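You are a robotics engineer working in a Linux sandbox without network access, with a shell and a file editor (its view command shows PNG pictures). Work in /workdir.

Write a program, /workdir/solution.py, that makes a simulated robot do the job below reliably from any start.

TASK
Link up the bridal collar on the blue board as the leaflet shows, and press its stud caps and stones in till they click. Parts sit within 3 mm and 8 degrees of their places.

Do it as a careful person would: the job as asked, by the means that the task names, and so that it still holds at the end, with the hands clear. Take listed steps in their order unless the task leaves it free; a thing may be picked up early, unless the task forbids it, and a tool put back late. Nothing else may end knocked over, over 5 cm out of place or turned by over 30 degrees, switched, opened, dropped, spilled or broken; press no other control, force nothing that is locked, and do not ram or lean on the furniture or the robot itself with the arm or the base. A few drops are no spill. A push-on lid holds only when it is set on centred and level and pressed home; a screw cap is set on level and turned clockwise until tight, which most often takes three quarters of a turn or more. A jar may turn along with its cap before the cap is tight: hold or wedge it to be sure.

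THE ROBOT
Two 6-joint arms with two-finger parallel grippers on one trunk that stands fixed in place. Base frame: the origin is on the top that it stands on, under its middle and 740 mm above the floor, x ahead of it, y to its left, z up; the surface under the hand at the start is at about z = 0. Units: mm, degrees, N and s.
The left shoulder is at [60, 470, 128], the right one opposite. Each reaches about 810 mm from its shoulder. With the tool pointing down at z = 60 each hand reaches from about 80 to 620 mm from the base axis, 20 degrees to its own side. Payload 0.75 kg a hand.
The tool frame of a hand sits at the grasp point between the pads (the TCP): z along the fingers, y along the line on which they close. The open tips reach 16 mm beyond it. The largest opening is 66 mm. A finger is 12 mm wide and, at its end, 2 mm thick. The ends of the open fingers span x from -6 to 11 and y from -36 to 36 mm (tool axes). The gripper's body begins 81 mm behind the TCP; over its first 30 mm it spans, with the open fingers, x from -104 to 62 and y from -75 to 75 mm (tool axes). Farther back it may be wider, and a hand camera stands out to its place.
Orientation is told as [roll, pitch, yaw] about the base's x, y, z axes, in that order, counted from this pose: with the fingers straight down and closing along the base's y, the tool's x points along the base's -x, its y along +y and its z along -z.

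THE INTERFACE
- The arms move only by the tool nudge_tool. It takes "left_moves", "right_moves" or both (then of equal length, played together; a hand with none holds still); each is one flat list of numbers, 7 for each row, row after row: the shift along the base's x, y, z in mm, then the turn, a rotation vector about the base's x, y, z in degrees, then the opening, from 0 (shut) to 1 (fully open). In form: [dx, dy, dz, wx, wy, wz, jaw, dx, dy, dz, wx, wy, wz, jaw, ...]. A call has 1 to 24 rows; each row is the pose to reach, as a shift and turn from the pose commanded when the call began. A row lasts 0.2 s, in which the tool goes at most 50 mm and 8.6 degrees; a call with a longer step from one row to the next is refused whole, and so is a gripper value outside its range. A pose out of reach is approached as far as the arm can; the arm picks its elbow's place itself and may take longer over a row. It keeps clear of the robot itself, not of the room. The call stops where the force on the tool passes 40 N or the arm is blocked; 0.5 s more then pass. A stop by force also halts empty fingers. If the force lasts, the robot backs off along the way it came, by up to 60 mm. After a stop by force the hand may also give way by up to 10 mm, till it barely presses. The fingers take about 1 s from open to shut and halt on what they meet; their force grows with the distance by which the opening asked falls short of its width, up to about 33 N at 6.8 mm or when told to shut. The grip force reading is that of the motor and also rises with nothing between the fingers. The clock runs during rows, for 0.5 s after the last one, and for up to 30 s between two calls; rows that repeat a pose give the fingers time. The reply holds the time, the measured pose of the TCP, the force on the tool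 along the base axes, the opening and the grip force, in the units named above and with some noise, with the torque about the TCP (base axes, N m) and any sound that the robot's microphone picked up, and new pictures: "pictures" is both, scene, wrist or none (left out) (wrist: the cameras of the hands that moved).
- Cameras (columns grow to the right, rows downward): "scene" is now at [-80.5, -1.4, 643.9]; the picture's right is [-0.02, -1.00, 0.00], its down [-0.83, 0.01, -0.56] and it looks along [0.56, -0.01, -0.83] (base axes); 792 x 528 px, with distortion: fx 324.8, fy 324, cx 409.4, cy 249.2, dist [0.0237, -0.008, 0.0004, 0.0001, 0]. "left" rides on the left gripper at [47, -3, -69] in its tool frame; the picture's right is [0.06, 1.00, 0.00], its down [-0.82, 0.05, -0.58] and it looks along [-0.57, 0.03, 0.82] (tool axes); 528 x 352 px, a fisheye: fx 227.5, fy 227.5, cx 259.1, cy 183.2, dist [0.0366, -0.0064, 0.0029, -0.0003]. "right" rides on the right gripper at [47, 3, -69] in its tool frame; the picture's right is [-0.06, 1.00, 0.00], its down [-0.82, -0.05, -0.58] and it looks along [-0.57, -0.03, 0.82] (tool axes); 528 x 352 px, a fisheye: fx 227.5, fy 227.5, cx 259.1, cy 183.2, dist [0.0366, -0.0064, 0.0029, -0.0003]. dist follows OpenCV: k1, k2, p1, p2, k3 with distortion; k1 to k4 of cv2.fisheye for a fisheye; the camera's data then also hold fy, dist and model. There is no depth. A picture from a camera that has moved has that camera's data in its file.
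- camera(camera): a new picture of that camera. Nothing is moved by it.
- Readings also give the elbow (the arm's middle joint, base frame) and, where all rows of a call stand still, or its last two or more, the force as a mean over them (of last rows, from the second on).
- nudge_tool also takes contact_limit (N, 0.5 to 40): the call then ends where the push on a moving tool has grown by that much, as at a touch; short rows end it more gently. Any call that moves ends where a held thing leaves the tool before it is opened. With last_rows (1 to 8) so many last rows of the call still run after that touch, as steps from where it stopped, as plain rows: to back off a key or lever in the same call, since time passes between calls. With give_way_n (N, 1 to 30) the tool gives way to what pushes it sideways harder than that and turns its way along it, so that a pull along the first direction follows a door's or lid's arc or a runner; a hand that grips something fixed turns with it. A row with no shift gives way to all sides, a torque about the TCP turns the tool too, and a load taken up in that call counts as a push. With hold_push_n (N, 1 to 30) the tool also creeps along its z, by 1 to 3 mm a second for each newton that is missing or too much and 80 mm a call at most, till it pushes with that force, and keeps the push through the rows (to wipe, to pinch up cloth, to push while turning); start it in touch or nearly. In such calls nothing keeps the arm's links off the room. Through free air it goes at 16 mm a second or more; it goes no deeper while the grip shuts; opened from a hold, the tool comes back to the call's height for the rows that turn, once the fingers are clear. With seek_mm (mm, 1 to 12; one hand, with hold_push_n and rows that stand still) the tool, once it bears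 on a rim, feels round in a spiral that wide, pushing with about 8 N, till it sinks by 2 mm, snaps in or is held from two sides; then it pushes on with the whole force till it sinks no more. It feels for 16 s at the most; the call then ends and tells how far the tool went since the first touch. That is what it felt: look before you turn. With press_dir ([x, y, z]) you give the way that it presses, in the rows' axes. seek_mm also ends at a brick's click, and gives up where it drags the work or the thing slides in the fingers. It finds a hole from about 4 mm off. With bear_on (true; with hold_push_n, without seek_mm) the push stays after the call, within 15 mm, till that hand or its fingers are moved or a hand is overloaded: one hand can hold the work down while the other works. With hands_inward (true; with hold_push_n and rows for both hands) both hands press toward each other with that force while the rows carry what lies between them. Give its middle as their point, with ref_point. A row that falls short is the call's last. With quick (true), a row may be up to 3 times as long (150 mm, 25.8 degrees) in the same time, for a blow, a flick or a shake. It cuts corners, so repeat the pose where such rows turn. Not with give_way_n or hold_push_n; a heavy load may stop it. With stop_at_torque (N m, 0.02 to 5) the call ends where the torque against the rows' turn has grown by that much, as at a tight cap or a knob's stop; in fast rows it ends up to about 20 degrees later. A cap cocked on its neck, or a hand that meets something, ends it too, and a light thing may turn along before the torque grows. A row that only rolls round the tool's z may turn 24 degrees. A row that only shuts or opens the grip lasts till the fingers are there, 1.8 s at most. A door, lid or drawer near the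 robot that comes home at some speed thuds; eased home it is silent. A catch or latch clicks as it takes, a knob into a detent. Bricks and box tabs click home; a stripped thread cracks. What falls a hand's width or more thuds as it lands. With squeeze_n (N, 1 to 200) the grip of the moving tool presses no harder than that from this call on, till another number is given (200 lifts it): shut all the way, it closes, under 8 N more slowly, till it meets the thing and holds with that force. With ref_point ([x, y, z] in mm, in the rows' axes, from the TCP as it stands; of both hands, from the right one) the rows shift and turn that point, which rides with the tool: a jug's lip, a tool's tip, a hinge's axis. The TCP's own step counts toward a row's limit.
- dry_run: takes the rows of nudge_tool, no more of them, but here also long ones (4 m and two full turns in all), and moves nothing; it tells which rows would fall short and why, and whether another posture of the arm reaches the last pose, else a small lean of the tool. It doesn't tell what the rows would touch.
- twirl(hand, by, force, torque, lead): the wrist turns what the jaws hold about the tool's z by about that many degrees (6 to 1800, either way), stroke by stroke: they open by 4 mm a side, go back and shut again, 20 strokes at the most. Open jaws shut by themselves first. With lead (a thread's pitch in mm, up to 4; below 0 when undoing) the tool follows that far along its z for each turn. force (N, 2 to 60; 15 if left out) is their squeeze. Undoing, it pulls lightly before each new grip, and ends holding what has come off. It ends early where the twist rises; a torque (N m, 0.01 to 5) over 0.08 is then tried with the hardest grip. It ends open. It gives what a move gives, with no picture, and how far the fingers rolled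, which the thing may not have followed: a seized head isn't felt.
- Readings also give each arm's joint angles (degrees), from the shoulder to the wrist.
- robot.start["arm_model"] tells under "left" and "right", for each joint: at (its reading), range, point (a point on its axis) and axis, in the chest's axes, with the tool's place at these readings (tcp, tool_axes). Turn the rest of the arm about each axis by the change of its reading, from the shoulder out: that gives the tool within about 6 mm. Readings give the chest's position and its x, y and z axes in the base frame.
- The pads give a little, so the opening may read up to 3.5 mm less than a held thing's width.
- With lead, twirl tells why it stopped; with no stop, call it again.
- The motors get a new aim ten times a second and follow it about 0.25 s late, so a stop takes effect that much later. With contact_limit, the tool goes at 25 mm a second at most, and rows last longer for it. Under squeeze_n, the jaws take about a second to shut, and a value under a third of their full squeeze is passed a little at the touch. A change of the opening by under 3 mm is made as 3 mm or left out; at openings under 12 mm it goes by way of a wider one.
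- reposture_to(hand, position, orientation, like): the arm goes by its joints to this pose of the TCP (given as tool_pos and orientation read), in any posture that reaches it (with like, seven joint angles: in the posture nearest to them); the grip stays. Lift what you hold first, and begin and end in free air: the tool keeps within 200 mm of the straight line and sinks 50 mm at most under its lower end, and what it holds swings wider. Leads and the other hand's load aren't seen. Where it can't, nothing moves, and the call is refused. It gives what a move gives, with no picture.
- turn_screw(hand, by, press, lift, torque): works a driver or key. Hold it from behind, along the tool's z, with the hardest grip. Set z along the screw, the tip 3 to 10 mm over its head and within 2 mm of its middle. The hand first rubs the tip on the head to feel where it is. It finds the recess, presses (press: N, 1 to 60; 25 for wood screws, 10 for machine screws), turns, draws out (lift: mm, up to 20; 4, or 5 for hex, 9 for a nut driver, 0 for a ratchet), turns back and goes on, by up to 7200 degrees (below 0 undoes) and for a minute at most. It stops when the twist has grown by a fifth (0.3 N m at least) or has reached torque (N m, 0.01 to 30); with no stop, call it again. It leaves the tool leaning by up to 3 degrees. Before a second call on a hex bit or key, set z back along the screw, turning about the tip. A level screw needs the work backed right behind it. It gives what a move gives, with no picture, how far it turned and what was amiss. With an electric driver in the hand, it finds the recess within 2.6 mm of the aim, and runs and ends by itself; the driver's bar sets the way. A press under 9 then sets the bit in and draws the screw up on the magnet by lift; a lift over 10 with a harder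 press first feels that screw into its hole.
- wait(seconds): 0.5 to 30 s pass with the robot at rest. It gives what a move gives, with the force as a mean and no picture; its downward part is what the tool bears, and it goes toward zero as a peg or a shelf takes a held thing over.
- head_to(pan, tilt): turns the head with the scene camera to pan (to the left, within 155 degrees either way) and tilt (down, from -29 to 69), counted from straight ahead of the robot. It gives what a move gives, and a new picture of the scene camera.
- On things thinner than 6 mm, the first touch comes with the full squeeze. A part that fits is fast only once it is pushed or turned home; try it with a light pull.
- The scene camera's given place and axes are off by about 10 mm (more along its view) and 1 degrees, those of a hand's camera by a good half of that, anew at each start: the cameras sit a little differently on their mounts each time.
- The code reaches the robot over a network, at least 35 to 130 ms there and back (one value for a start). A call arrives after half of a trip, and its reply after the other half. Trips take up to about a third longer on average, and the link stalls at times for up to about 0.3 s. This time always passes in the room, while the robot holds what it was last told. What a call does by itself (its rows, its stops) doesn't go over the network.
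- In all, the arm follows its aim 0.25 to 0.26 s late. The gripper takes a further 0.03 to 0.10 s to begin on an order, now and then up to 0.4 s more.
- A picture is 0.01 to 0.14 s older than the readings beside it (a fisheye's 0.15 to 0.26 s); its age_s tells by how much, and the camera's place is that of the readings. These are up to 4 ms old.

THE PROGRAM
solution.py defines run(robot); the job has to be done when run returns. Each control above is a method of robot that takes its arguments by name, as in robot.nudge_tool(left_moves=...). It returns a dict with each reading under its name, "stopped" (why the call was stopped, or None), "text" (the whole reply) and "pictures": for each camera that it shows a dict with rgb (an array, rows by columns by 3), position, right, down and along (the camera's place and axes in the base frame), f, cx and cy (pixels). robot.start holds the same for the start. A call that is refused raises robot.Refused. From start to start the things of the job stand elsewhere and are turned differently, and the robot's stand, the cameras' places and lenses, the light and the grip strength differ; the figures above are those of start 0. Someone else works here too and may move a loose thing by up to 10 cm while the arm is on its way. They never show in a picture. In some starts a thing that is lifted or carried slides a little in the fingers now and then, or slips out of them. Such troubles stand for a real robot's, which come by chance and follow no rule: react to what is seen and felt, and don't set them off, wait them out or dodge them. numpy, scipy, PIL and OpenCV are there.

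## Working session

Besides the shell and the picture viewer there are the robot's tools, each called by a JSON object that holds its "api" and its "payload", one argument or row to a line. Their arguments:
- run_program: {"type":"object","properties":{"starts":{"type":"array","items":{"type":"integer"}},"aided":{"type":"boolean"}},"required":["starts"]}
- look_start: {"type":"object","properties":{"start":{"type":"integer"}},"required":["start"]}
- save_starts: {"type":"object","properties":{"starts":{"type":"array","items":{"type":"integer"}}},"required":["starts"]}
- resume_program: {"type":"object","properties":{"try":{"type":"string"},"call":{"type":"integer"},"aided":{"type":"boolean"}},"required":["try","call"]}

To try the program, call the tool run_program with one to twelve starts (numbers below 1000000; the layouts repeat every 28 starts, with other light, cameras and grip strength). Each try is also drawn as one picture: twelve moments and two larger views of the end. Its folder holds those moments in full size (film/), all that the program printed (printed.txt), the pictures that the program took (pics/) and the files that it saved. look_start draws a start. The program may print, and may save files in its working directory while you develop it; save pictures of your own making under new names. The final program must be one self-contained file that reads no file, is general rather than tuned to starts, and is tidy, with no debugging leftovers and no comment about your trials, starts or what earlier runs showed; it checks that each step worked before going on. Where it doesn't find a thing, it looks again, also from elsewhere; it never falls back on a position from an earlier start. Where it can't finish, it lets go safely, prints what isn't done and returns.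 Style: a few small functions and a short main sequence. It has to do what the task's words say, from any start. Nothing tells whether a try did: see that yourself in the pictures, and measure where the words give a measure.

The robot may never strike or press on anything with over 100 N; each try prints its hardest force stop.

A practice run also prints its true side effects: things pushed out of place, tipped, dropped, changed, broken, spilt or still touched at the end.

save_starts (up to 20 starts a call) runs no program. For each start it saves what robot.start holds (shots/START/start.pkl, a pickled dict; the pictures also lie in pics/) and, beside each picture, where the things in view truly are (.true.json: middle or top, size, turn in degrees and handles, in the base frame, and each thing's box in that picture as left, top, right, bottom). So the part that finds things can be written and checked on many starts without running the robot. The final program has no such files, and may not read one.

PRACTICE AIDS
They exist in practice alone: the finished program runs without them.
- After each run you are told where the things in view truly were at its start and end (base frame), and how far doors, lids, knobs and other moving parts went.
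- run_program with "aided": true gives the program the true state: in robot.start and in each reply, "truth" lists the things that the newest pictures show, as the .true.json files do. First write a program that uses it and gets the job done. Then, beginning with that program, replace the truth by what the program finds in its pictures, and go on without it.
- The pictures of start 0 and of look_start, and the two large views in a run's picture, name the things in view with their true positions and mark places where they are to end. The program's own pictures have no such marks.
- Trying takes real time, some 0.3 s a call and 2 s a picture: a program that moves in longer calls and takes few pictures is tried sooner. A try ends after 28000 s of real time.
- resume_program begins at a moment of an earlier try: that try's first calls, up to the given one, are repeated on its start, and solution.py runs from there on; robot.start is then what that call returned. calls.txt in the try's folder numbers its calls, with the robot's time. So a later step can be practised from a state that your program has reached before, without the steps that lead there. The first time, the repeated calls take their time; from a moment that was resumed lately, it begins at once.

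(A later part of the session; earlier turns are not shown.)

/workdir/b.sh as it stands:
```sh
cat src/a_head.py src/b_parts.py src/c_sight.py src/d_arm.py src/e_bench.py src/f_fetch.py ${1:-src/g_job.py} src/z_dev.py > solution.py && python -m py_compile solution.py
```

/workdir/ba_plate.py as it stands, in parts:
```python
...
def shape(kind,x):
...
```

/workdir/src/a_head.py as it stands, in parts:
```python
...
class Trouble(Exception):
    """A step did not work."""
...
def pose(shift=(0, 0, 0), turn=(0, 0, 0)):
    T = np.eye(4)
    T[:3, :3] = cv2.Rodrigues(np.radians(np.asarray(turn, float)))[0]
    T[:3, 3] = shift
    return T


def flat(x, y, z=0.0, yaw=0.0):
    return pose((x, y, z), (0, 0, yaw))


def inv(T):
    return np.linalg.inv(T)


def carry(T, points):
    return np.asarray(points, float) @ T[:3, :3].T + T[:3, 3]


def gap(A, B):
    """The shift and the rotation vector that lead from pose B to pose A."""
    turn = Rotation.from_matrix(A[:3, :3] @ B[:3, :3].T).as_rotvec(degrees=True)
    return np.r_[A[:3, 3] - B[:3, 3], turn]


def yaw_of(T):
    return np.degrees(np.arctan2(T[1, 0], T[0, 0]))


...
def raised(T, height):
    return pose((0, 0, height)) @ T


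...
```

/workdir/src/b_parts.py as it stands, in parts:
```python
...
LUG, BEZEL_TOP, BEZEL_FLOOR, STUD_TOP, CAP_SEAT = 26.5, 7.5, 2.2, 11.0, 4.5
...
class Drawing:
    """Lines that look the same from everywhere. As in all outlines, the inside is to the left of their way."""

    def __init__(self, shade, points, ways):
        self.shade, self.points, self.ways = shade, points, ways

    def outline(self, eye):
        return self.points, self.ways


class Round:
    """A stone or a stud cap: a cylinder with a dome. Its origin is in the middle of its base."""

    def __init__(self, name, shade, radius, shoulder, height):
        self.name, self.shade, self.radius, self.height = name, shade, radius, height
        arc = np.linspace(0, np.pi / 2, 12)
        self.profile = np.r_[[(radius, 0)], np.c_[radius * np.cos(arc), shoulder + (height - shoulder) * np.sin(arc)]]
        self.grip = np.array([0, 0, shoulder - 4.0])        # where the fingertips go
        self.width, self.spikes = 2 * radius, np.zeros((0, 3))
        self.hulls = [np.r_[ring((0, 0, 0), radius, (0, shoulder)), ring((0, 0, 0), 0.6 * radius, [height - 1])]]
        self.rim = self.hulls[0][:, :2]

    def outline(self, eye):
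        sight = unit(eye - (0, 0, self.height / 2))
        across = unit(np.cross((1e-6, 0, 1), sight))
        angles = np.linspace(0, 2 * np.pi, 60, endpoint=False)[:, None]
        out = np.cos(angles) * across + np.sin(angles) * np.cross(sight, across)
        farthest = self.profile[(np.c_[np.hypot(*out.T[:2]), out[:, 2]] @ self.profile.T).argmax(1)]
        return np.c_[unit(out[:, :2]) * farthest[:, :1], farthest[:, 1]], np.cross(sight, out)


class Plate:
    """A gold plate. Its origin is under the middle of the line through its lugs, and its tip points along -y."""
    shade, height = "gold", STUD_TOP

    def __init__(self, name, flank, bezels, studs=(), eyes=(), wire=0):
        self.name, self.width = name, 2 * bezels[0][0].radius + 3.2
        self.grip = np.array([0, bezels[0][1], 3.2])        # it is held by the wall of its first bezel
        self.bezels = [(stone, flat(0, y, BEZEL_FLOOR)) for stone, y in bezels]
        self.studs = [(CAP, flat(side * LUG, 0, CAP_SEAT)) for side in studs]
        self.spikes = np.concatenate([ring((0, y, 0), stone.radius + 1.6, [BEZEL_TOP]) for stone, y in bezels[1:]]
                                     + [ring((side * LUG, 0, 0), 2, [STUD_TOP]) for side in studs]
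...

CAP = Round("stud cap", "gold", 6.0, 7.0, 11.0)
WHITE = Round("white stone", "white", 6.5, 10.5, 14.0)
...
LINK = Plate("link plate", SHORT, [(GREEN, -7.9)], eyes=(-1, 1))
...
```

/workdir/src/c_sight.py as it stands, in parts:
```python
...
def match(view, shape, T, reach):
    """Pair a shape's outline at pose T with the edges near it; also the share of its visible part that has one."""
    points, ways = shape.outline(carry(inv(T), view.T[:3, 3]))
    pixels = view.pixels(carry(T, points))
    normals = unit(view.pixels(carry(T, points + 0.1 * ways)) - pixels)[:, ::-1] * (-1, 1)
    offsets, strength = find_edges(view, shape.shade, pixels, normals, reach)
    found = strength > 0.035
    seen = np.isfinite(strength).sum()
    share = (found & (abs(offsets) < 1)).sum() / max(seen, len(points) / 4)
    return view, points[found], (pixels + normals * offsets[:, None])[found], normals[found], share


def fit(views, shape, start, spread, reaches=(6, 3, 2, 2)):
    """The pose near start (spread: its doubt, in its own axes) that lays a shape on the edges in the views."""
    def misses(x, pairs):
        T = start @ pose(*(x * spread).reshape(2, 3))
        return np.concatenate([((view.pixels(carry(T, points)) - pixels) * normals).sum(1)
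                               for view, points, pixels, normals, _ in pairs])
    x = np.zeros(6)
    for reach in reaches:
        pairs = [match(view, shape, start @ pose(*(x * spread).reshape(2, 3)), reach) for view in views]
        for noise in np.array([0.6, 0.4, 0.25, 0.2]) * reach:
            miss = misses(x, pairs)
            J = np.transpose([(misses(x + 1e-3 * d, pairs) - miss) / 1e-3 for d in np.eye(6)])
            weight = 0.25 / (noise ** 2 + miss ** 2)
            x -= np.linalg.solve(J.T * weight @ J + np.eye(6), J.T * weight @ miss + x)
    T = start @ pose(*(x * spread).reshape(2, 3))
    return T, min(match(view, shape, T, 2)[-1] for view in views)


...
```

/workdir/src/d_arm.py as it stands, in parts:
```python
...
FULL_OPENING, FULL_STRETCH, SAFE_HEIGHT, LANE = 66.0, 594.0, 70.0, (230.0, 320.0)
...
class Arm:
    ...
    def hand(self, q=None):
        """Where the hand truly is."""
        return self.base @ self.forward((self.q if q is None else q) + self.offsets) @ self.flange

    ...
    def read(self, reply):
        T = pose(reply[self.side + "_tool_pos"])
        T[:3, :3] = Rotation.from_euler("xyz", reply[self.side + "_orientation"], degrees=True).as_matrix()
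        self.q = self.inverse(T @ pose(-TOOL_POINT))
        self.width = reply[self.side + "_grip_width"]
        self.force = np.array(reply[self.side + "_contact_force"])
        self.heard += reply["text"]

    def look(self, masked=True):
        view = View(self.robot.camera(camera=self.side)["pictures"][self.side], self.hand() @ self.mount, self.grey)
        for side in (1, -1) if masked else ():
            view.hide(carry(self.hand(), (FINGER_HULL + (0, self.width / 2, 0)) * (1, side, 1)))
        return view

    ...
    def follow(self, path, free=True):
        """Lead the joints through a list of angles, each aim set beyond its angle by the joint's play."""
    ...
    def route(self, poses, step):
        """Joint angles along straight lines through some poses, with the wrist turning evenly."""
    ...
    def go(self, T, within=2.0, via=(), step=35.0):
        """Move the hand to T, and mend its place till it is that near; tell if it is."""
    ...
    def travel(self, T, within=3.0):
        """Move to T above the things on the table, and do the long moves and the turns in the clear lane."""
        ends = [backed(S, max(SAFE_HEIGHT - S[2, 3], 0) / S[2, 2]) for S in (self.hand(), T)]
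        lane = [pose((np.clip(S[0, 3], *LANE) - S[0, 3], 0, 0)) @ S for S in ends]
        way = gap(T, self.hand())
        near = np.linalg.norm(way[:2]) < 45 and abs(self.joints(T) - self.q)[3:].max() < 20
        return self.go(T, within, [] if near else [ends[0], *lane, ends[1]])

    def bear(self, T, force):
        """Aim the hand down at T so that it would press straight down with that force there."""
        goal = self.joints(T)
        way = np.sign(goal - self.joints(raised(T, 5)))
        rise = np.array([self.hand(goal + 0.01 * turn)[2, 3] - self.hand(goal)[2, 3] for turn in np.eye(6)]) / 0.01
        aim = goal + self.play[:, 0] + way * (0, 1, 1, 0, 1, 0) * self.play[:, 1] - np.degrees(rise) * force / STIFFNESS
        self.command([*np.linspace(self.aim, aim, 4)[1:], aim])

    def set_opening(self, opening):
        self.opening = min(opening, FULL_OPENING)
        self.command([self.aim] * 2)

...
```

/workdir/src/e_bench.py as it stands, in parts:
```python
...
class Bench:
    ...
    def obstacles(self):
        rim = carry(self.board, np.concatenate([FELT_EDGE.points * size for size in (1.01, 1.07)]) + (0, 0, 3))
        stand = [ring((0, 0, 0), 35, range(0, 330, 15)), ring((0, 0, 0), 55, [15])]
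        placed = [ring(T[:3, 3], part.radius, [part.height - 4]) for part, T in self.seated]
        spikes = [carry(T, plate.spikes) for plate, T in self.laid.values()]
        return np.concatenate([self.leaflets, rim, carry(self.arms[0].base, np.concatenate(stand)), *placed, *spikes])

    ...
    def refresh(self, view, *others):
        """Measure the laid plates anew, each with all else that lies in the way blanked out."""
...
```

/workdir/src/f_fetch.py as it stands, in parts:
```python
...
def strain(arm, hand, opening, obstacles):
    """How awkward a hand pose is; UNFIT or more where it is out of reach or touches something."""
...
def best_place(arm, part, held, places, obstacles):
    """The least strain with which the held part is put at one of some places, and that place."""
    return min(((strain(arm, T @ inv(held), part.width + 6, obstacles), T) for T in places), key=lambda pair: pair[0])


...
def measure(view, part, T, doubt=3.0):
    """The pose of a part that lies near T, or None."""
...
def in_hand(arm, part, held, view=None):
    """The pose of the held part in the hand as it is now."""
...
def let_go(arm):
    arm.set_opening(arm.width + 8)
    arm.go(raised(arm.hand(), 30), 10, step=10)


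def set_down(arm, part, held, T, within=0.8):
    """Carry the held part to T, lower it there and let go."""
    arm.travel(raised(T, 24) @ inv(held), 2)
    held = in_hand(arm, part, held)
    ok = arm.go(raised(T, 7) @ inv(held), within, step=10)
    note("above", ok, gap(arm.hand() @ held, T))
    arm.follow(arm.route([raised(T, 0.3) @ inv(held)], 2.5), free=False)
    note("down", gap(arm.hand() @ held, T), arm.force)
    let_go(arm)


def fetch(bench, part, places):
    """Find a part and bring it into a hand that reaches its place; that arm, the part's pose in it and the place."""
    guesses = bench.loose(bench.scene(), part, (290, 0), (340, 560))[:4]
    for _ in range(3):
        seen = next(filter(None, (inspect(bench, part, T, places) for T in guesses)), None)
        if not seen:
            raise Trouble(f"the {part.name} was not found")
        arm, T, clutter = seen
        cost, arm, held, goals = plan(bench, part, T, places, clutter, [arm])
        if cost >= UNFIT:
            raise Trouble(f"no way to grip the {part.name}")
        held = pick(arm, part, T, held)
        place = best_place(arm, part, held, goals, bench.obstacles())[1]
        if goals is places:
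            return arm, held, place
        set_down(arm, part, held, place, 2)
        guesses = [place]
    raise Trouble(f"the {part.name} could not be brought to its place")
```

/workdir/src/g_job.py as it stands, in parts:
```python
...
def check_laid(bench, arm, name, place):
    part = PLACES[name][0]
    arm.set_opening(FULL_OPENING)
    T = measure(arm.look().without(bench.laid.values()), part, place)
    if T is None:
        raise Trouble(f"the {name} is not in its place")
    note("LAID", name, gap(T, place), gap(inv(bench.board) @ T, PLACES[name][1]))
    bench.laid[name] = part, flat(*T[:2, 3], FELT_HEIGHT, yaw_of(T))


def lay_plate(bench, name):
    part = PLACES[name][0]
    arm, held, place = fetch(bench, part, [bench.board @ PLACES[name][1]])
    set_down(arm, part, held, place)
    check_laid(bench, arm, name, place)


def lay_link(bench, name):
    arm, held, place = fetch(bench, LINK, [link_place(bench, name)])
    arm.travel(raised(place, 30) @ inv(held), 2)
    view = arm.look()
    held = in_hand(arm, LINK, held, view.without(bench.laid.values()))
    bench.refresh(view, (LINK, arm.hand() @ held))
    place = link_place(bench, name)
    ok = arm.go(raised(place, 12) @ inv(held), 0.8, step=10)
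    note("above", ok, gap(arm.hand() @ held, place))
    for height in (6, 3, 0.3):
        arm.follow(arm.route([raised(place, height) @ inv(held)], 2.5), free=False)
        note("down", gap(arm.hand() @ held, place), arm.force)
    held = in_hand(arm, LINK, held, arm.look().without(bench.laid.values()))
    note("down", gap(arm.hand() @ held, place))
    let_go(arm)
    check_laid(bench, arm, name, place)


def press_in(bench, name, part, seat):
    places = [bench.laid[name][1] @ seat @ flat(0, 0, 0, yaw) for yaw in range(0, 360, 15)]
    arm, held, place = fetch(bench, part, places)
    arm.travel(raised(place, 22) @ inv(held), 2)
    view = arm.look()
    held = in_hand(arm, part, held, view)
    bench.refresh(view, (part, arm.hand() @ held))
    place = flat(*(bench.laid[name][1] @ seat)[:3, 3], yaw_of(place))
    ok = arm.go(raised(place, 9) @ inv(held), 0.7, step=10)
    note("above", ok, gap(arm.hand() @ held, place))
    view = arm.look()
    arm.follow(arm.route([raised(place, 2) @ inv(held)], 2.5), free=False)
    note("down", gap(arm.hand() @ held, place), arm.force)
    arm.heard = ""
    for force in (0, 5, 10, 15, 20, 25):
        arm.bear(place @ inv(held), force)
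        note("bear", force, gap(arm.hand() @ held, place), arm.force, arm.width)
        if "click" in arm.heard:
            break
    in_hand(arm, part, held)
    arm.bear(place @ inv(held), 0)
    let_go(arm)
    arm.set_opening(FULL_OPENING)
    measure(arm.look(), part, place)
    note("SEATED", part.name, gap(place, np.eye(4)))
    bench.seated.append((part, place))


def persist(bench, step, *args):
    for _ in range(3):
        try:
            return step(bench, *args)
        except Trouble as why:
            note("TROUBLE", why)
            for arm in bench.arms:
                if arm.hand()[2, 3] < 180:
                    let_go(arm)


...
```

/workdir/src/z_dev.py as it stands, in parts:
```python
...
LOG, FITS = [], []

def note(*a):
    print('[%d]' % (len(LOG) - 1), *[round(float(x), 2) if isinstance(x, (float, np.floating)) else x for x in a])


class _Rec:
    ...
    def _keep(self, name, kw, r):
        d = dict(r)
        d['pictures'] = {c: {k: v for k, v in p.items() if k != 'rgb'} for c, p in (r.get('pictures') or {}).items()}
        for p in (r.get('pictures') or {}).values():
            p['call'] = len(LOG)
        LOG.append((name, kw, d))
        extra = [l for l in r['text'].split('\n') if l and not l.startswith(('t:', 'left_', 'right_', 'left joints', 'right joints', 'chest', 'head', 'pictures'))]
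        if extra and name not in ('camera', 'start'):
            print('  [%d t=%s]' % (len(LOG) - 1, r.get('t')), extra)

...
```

View /workdir/v/a.png

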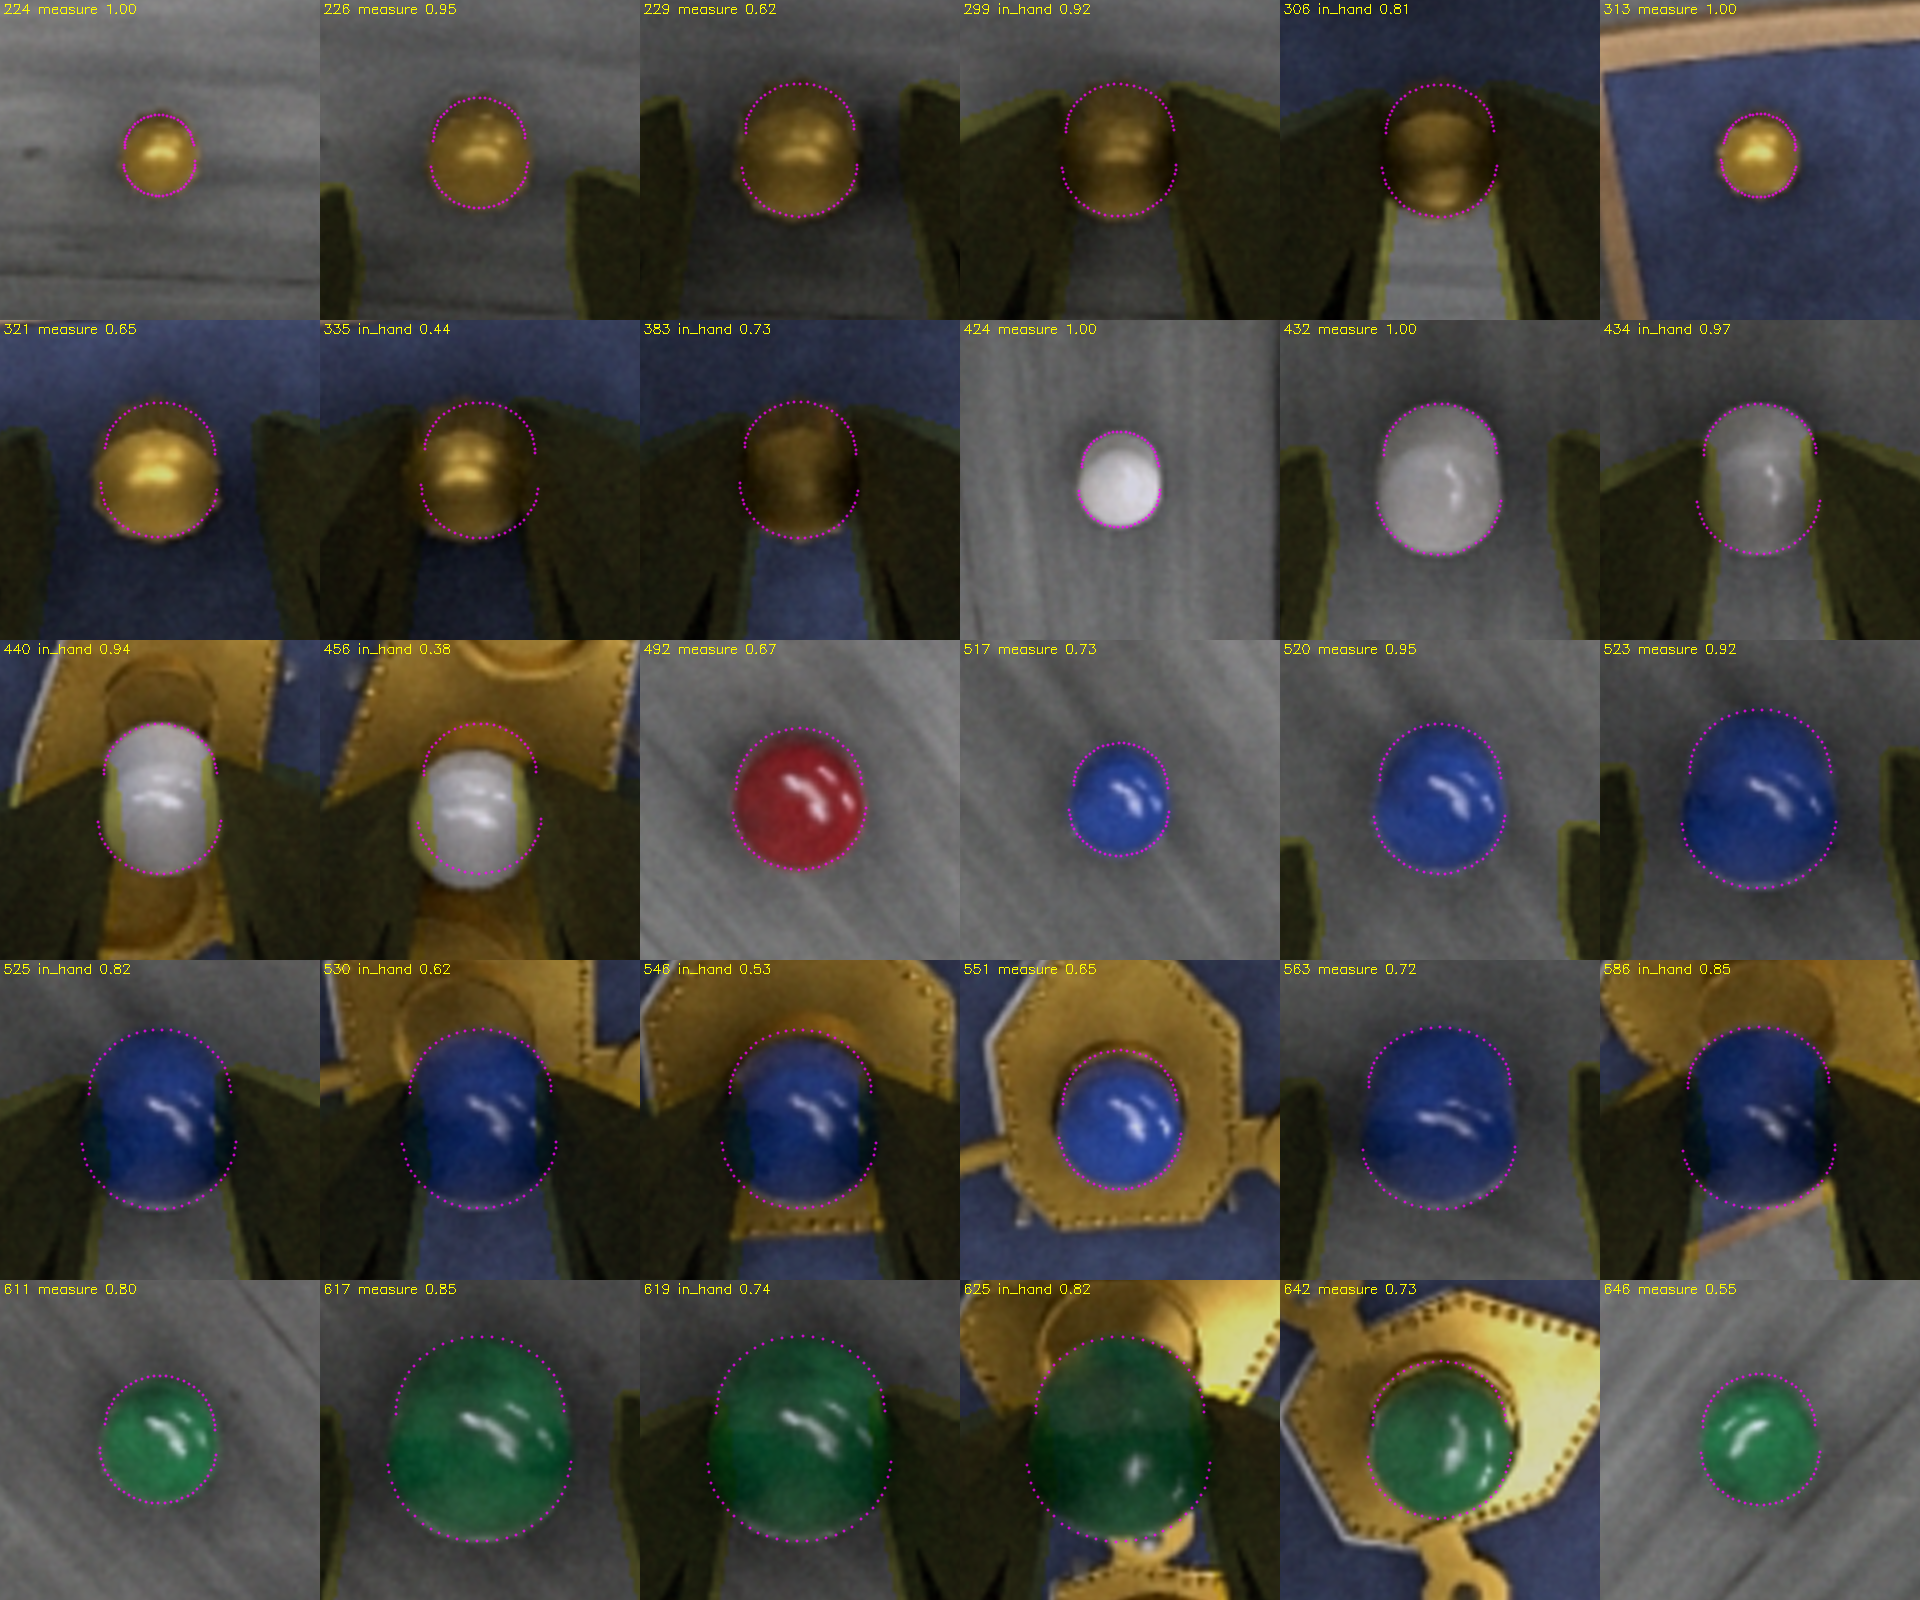

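```bash
cd /workdir && python - <<'E'
p='src/c_sight.py'; s=open(p).read()
s=s.replace("share = (found & (abs(offsets) < 1)).sum()","share = (found & (abs(offsets) < shape.blur)).sum()")
s=s.replace("return T, min(match(view, shape, T, 2)[-1] for view in views)","return T, min(match(view, shape, T, 1 + shape.blur)[-1] for view in views)")
open(p,'w').write(s)
p='src/b_parts.py'; s=open(p).read()
s=s.replace('''of their way."""

''','''of their way."""
    blur = 1

''')
s=s.replace('''middle of its base."""

''','''middle of its base."""
    blur = 3                                                # px; the gloss washes its outline out

''')
s=s.replace('''    shade, height = "gold", STUD_TOP''','''    shade, height, blur = "gold", STUD_TOP, 1''')
s=s.replace("np.array([0, 0, shoulder - 4.0])     ","np.array([0, 0, shoulder / 2])       ")
s=s.replace('CAP = Round("stud cap", "gold", 6.0, 7.0, 11.0)','CAP = Round("stud cap", "gold", 6.2, 7.0, 11.0)')
open(p,'w').write(s)

p='src/f_fetch.py'; s=open(p).read()
s=s.replace('''    return min(((strain(arm, T @ inv(held), part.width + 6, obstacles), T)''','''    obstacles = obstacles[np.linalg.norm((obstacles - carry(places[0], part.grip))[:, :2], axis=1) > part.width / 2 + 3]
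    return min(((strain(arm, T @ inv(held), part.width + 6, obstacles), T)''')
a=s.index('def set_down'); b=s.index('def fetch')
s=s[:a]+'''def land(arm, held, place, rim, tries=8):
    """Lower the held part to its place; where it meets the rim above that, try where the hole is then likeliest."""
    spots = np.mgrid[-3:3.1:0.25, -3:3.1:0.25].reshape(2, -1).T
    apart = np.linalg.norm(spots[:, None] - spots, axis=-1)
    belief = np.exp(-(spots ** 2).sum(1) / 2)
    for _ in range(tries):
        aim = pose((*spots[(np.exp(-apart ** 2) @ belief).argmax()], 0)) @ place
        arm.go(raised(aim, rim + 5) @ inv(held), 2.5, step=10)
        for depth in (4, 6):
            arm.follow(arm.route([raised(aim, max(rim - depth, 0) - 0.5) @ inv(held)], 2.5), free=False)
            miss = gap(arm.hand() @ held, place)
            note("land", gap(aim, place)[:2], miss, arm.force)
            if miss[2] < max(min(rim - 2, 3.5), 1.2):
                return
        belief *= 1 - 0.9 * np.exp(-np.linalg.norm(spots - miss[:2], axis=1) ** 4)
    raise Trouble("it does not go down into its place")


def set_down(arm, part, held, T):
    """Carry the held part to T, lower it there and let go."""
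    arm.travel(raised(T, 24) @ inv(held), 3)
    land(arm, in_hand(arm, part, held), T, 2)
    let_go(arm)


'''+s[b:]
s=s.replace("set_down(arm, part, held, place, 2)","set_down(arm, part, held, place)")
open(p,'w').write(s)

p='src/g_job.py'; s=open(p).read()
a=s.index('    ok = arm.go(raised(place, 12)'); b=s.index('    held = in_hand(arm, LINK, held, arm.look()')
s=s[:a]+'''    land(arm, held, place, 7.5)
'''+s[b:]
a=s.index('    ok = arm.go(raised(place, 9)'); b=s.index('def persist')
s=s[:a]+'''    land(arm, held, place, BEZEL_TOP - BEZEL_FLOOR)
    arm.heard = ""
    let_go(arm)
    arm.set_opening(FULL_OPENING)
    view = arm.look()
    T = measure(view, part, place)
    note("PUT", part.name, gap(T, place) if T is not None else None)
    bench.refresh(view, (part, place))
    place = flat(*(bench.laid[name][1] @ seat)[:3, 3], yaw_of(place))
    top = flat(*place[:2, 3], place[2, 3] + part.height, yaw_of(arm.hand()))
    arm.set_opening(0)
    arm.go(raised(top, 5), 1.5, step=10)
    for force in (4, 10, 15, 20, 25, 30):
        arm.bear(top, force)
        note("bear", force, gap(arm.hand(), top), arm.force)
        if "snap" in arm.heard:
            break
    else:
        note("NO SNAP")
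    arm.bear(top, 0)
    let_go(arm)
    bench.seated.append((part, place))


'''+s[b:]
open(p,'w').write(s)
p='src/z_dev.py'; s=open(p).read()
s=s.replace("""def note(*a):
    print(""","""NOTES = open('notes.txt', 'w')


def note(*a):
    if isinstance(a[0], str) and a[0].isupper():
        print('[%d]' % (len(LOG) - 1), *a)
    print(""")
s=s.replace("for x in a])\n","for x in a], file=NOTES, flush=True)\n")
s=s.replace("""            print('  [%d t=%s]' % (len(LOG) - 1, r.get('t')), extra)""","""            note(' ' if extra == ['heard: snap'] else 'REPLY', 't=%s' % r.get('t'), extra)""")
open(p,'w').write(s)
E
sed -i 's/note("LAID"/note("laid"/; s/note("PUT"/note("put"/' src/g_job.py; sh b.sh
```

```text
(no output)
```

{"api": "run_program", "payload": {
  "starts": [1,2]
}}

```text
start 1: the program ran to its end; ended at 1038 s after 688 calls; force stops 0; side effects: collar boss2 on the floor; picture: runs/019_start1/film.png
truly, at the start (base frame, mm): long pendant plate middle [220.0, 197.0, 6.0], turned -148.0 degrees; left end plate middle [428.0, 313.0, 5.0], turned 163.0 degrees; right end plate middle [344.0, 181.0, 5.0], turned -86.0 degrees; link plate middle [116.0, 322.0, 4.0], turned 134.0 degrees; link plate middle [295.0, 315.0, 4.0], turned 77.0 degrees; stud cap middle [396.0, 43.0, 6.0], turned 116.0 degrees; stud cap middle [294.0, -386.0, 6.0], turned 29.0 degrees; stud cap middle [204.0, -455.0, 6.0], turned -76.0 degrees; stud cap middle [285.0, -262.0, 6.0], turned 41.0 degrees; red cabochon middle [190.0, -292.0, 8.0], turned 132.0 degrees; white cabochon middle [392.0, -131.0, 7.0], turned 101.0 degrees; white cabochon middle [392.0, -233.0, 7.0], turned 54.0 degrees; green cabochon middle [404.0, -300.0, 8.0], turned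 71.0 degrees; green cabochon middle [256.0, -211.0, 8.0], turned 42.0 degrees; blue cabochon middle [263.0, -327.0, 8.0], turned -10.0 degrees; blue cabochon middle [331.0, -216.0, 8.0], turned 89.0 degrees
truly, at the end (base frame, mm): long pendant plate middle [197.0, -30.0, 22.0], turned -89.0 degrees; left end plate middle [291.0, 66.0, 21.0], turned -157.0 degrees; right end plate middle [291.0, -127.0, 21.0], turned -27.0 degrees; link plate middle [232.0, -85.0, 20.0], turned -57.0 degrees; link plate middle [229.0, 27.0, 20.0], turned -121.0 degrees; stud cap middle [257.0, -101.0, 27.0], turned 47.0 degrees; stud cap middle [227.0, -2.0, 27.0], turned 76.0 degrees; stud cap middle [228.0, -55.0, 27.0], turned 101.0 degrees; red cabochon middle [222.0, -29.0, 26.0], turned -151.0 degrees; white cabochon middle [195.0, -30.0, 25.0], turned -167.0 degrees; white cabochon middle [172.0, -30.0, 25.0], turned -124.0 degrees; green cabochon middle [233.0, 24.0, 26.0], turned -171.0 degrees; green cabochon middle [236.0, -82.0, 26.0], turned 107.0 degrees; blue cabochon middle [275.0, 60.0, 26.0], turned 14.0 degrees; blue cabochon middle [276.0, -120.0, 26.0], turned 137.0 degrees; small prong setting middle [260.0, 477.0, 9.0], turned -93.0 degrees
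[59] REPLY t=105.8 ['stopped in row 7 (left hand): the held thing left the tool; the commanded pose is now the measured one']
[59] TROUBLE the left arm was stopped: stopped in row 7 (left hand): the held thing left the tool; the commanded pose is now the measured one
[106] TROUBLE it does not go down into its place
[319] TROUBLE the stud cap has shifted in the fingers
[338] TROUBLE the stud cap has shifted in the fingers
[341] REPLY t=503.7 ['heard: thud']
[359] TROUBLE the stud cap has shifted in the fingers
[399] NO SNAP
[406] TROUBLE the stud cap was not found
[417] TROUBLE the stud cap was not found
[426] TROUBLE the stud cap was not found
[476] TROUBLE no way to grip the white stone
cpu 27.5

start 2: the program ran to its end; ended at 915 s after 626 calls; force stops 0; side effects: none; picture: runs/019_start2/film.png
truly, at the start (base frame, mm): long pendant plate middle [47.0, 126.0, 6.0], turned 161.0 degrees; left end plate middle [495.0, 305.0, 5.0], turned -98.0 degrees; right end plate middle [367.0, 168.0, 5.0], turned -3.0 degrees; link plate middle [91.0, 319.0, 4.0], turned -125.0 degrees; link plate middle [219.0, 250.0, 4.0], turned -70.0 degrees; stud cap middle [230.0, -201.0, 6.0], turned -25.0 degrees; stud cap middle [301.0, -404.0, 6.0], turned 103.0 degrees; stud cap middle [411.0, -144.0, 6.0], turned 149.0 degrees; stud cap middle [293.0, -268.0, 6.0], turned -24.0 degrees; red cabochon middle [171.0, -295.0, 8.0], turned -93.0 degrees; white cabochon middle [194.0, -223.0, 7.0], turned -93.0 degrees; white cabochon middle [402.0, -376.0, 7.0], turned 2.0 degrees; green cabochon middle [30.0, -181.0, 8.0], turned 150.0 degrees; green cabochon middle [248.0, -312.0, 8.0], turned -2.0 degrees; blue cabochon middle [365.0, -317.0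, 8.0], turned 152.0 degrees; blue cabochon middle [87.0, -107.0, 8.0], turned 178.0 degrees
truly, at the end (base frame, mm): long pendant plate middle [197.0, -30.0, 22.0], turned -91.0 degrees; left end plate middle [291.0, 67.0, 21.0], turned -153.0 degrees; right end plate middle [291.0, -126.0, 21.0], turned -24.0 degrees; link plate middle [229.0, -86.0, 20.0], turned -60.0 degrees; link plate middle [232.0, 25.0, 20.0], turned -123.0 degrees; stud cap middle [228.0, -4.0, 27.0], turned -25.0 degrees; stud cap middle [227.0, -57.0, 26.0], turned 171.0 degrees; stud cap middle [265.0, -83.0, 22.0], turned -29.0 degrees; stud cap middle [211.0, -60.0, 22.0], turned 158.0 degrees; red cabochon middle [222.0, -30.0, 26.0], turned -122.0 degrees; white cabochon middle [195.0, -30.0, 25.0], turned -153.0 degrees; white cabochon middle [172.0, -29.0, 25.0], turned 156.0 degrees; green cabochon middle [234.0, -83.0, 26.0], turned 164.0 degrees; green cabochon middle [236.0, 22.0, 26.0], turned 26.0 degrees; blue cabochon middle [277.0, 60.0, 26.0], turned -176.0 degrees; blue cabochon middle [275.0, -120.0, 26.0], turned 168.0 degrees
[261] TROUBLE the stud cap has shifted in the fingers
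[306] TROUBLE it does not go down into its place
[325] TROUBLE the stud cap has shifted in the fingers
[331] TROUBLE no way to grip the stud cap
[376] TROUBLE it does not go down into its place
[382] TROUBLE the stud cap was not found
[388] TROUBLE the stud cap was not found
[392] TROUBLE the stud cap was not found
[396] TROUBLE the stud cap was not found
cpu 25.3
```

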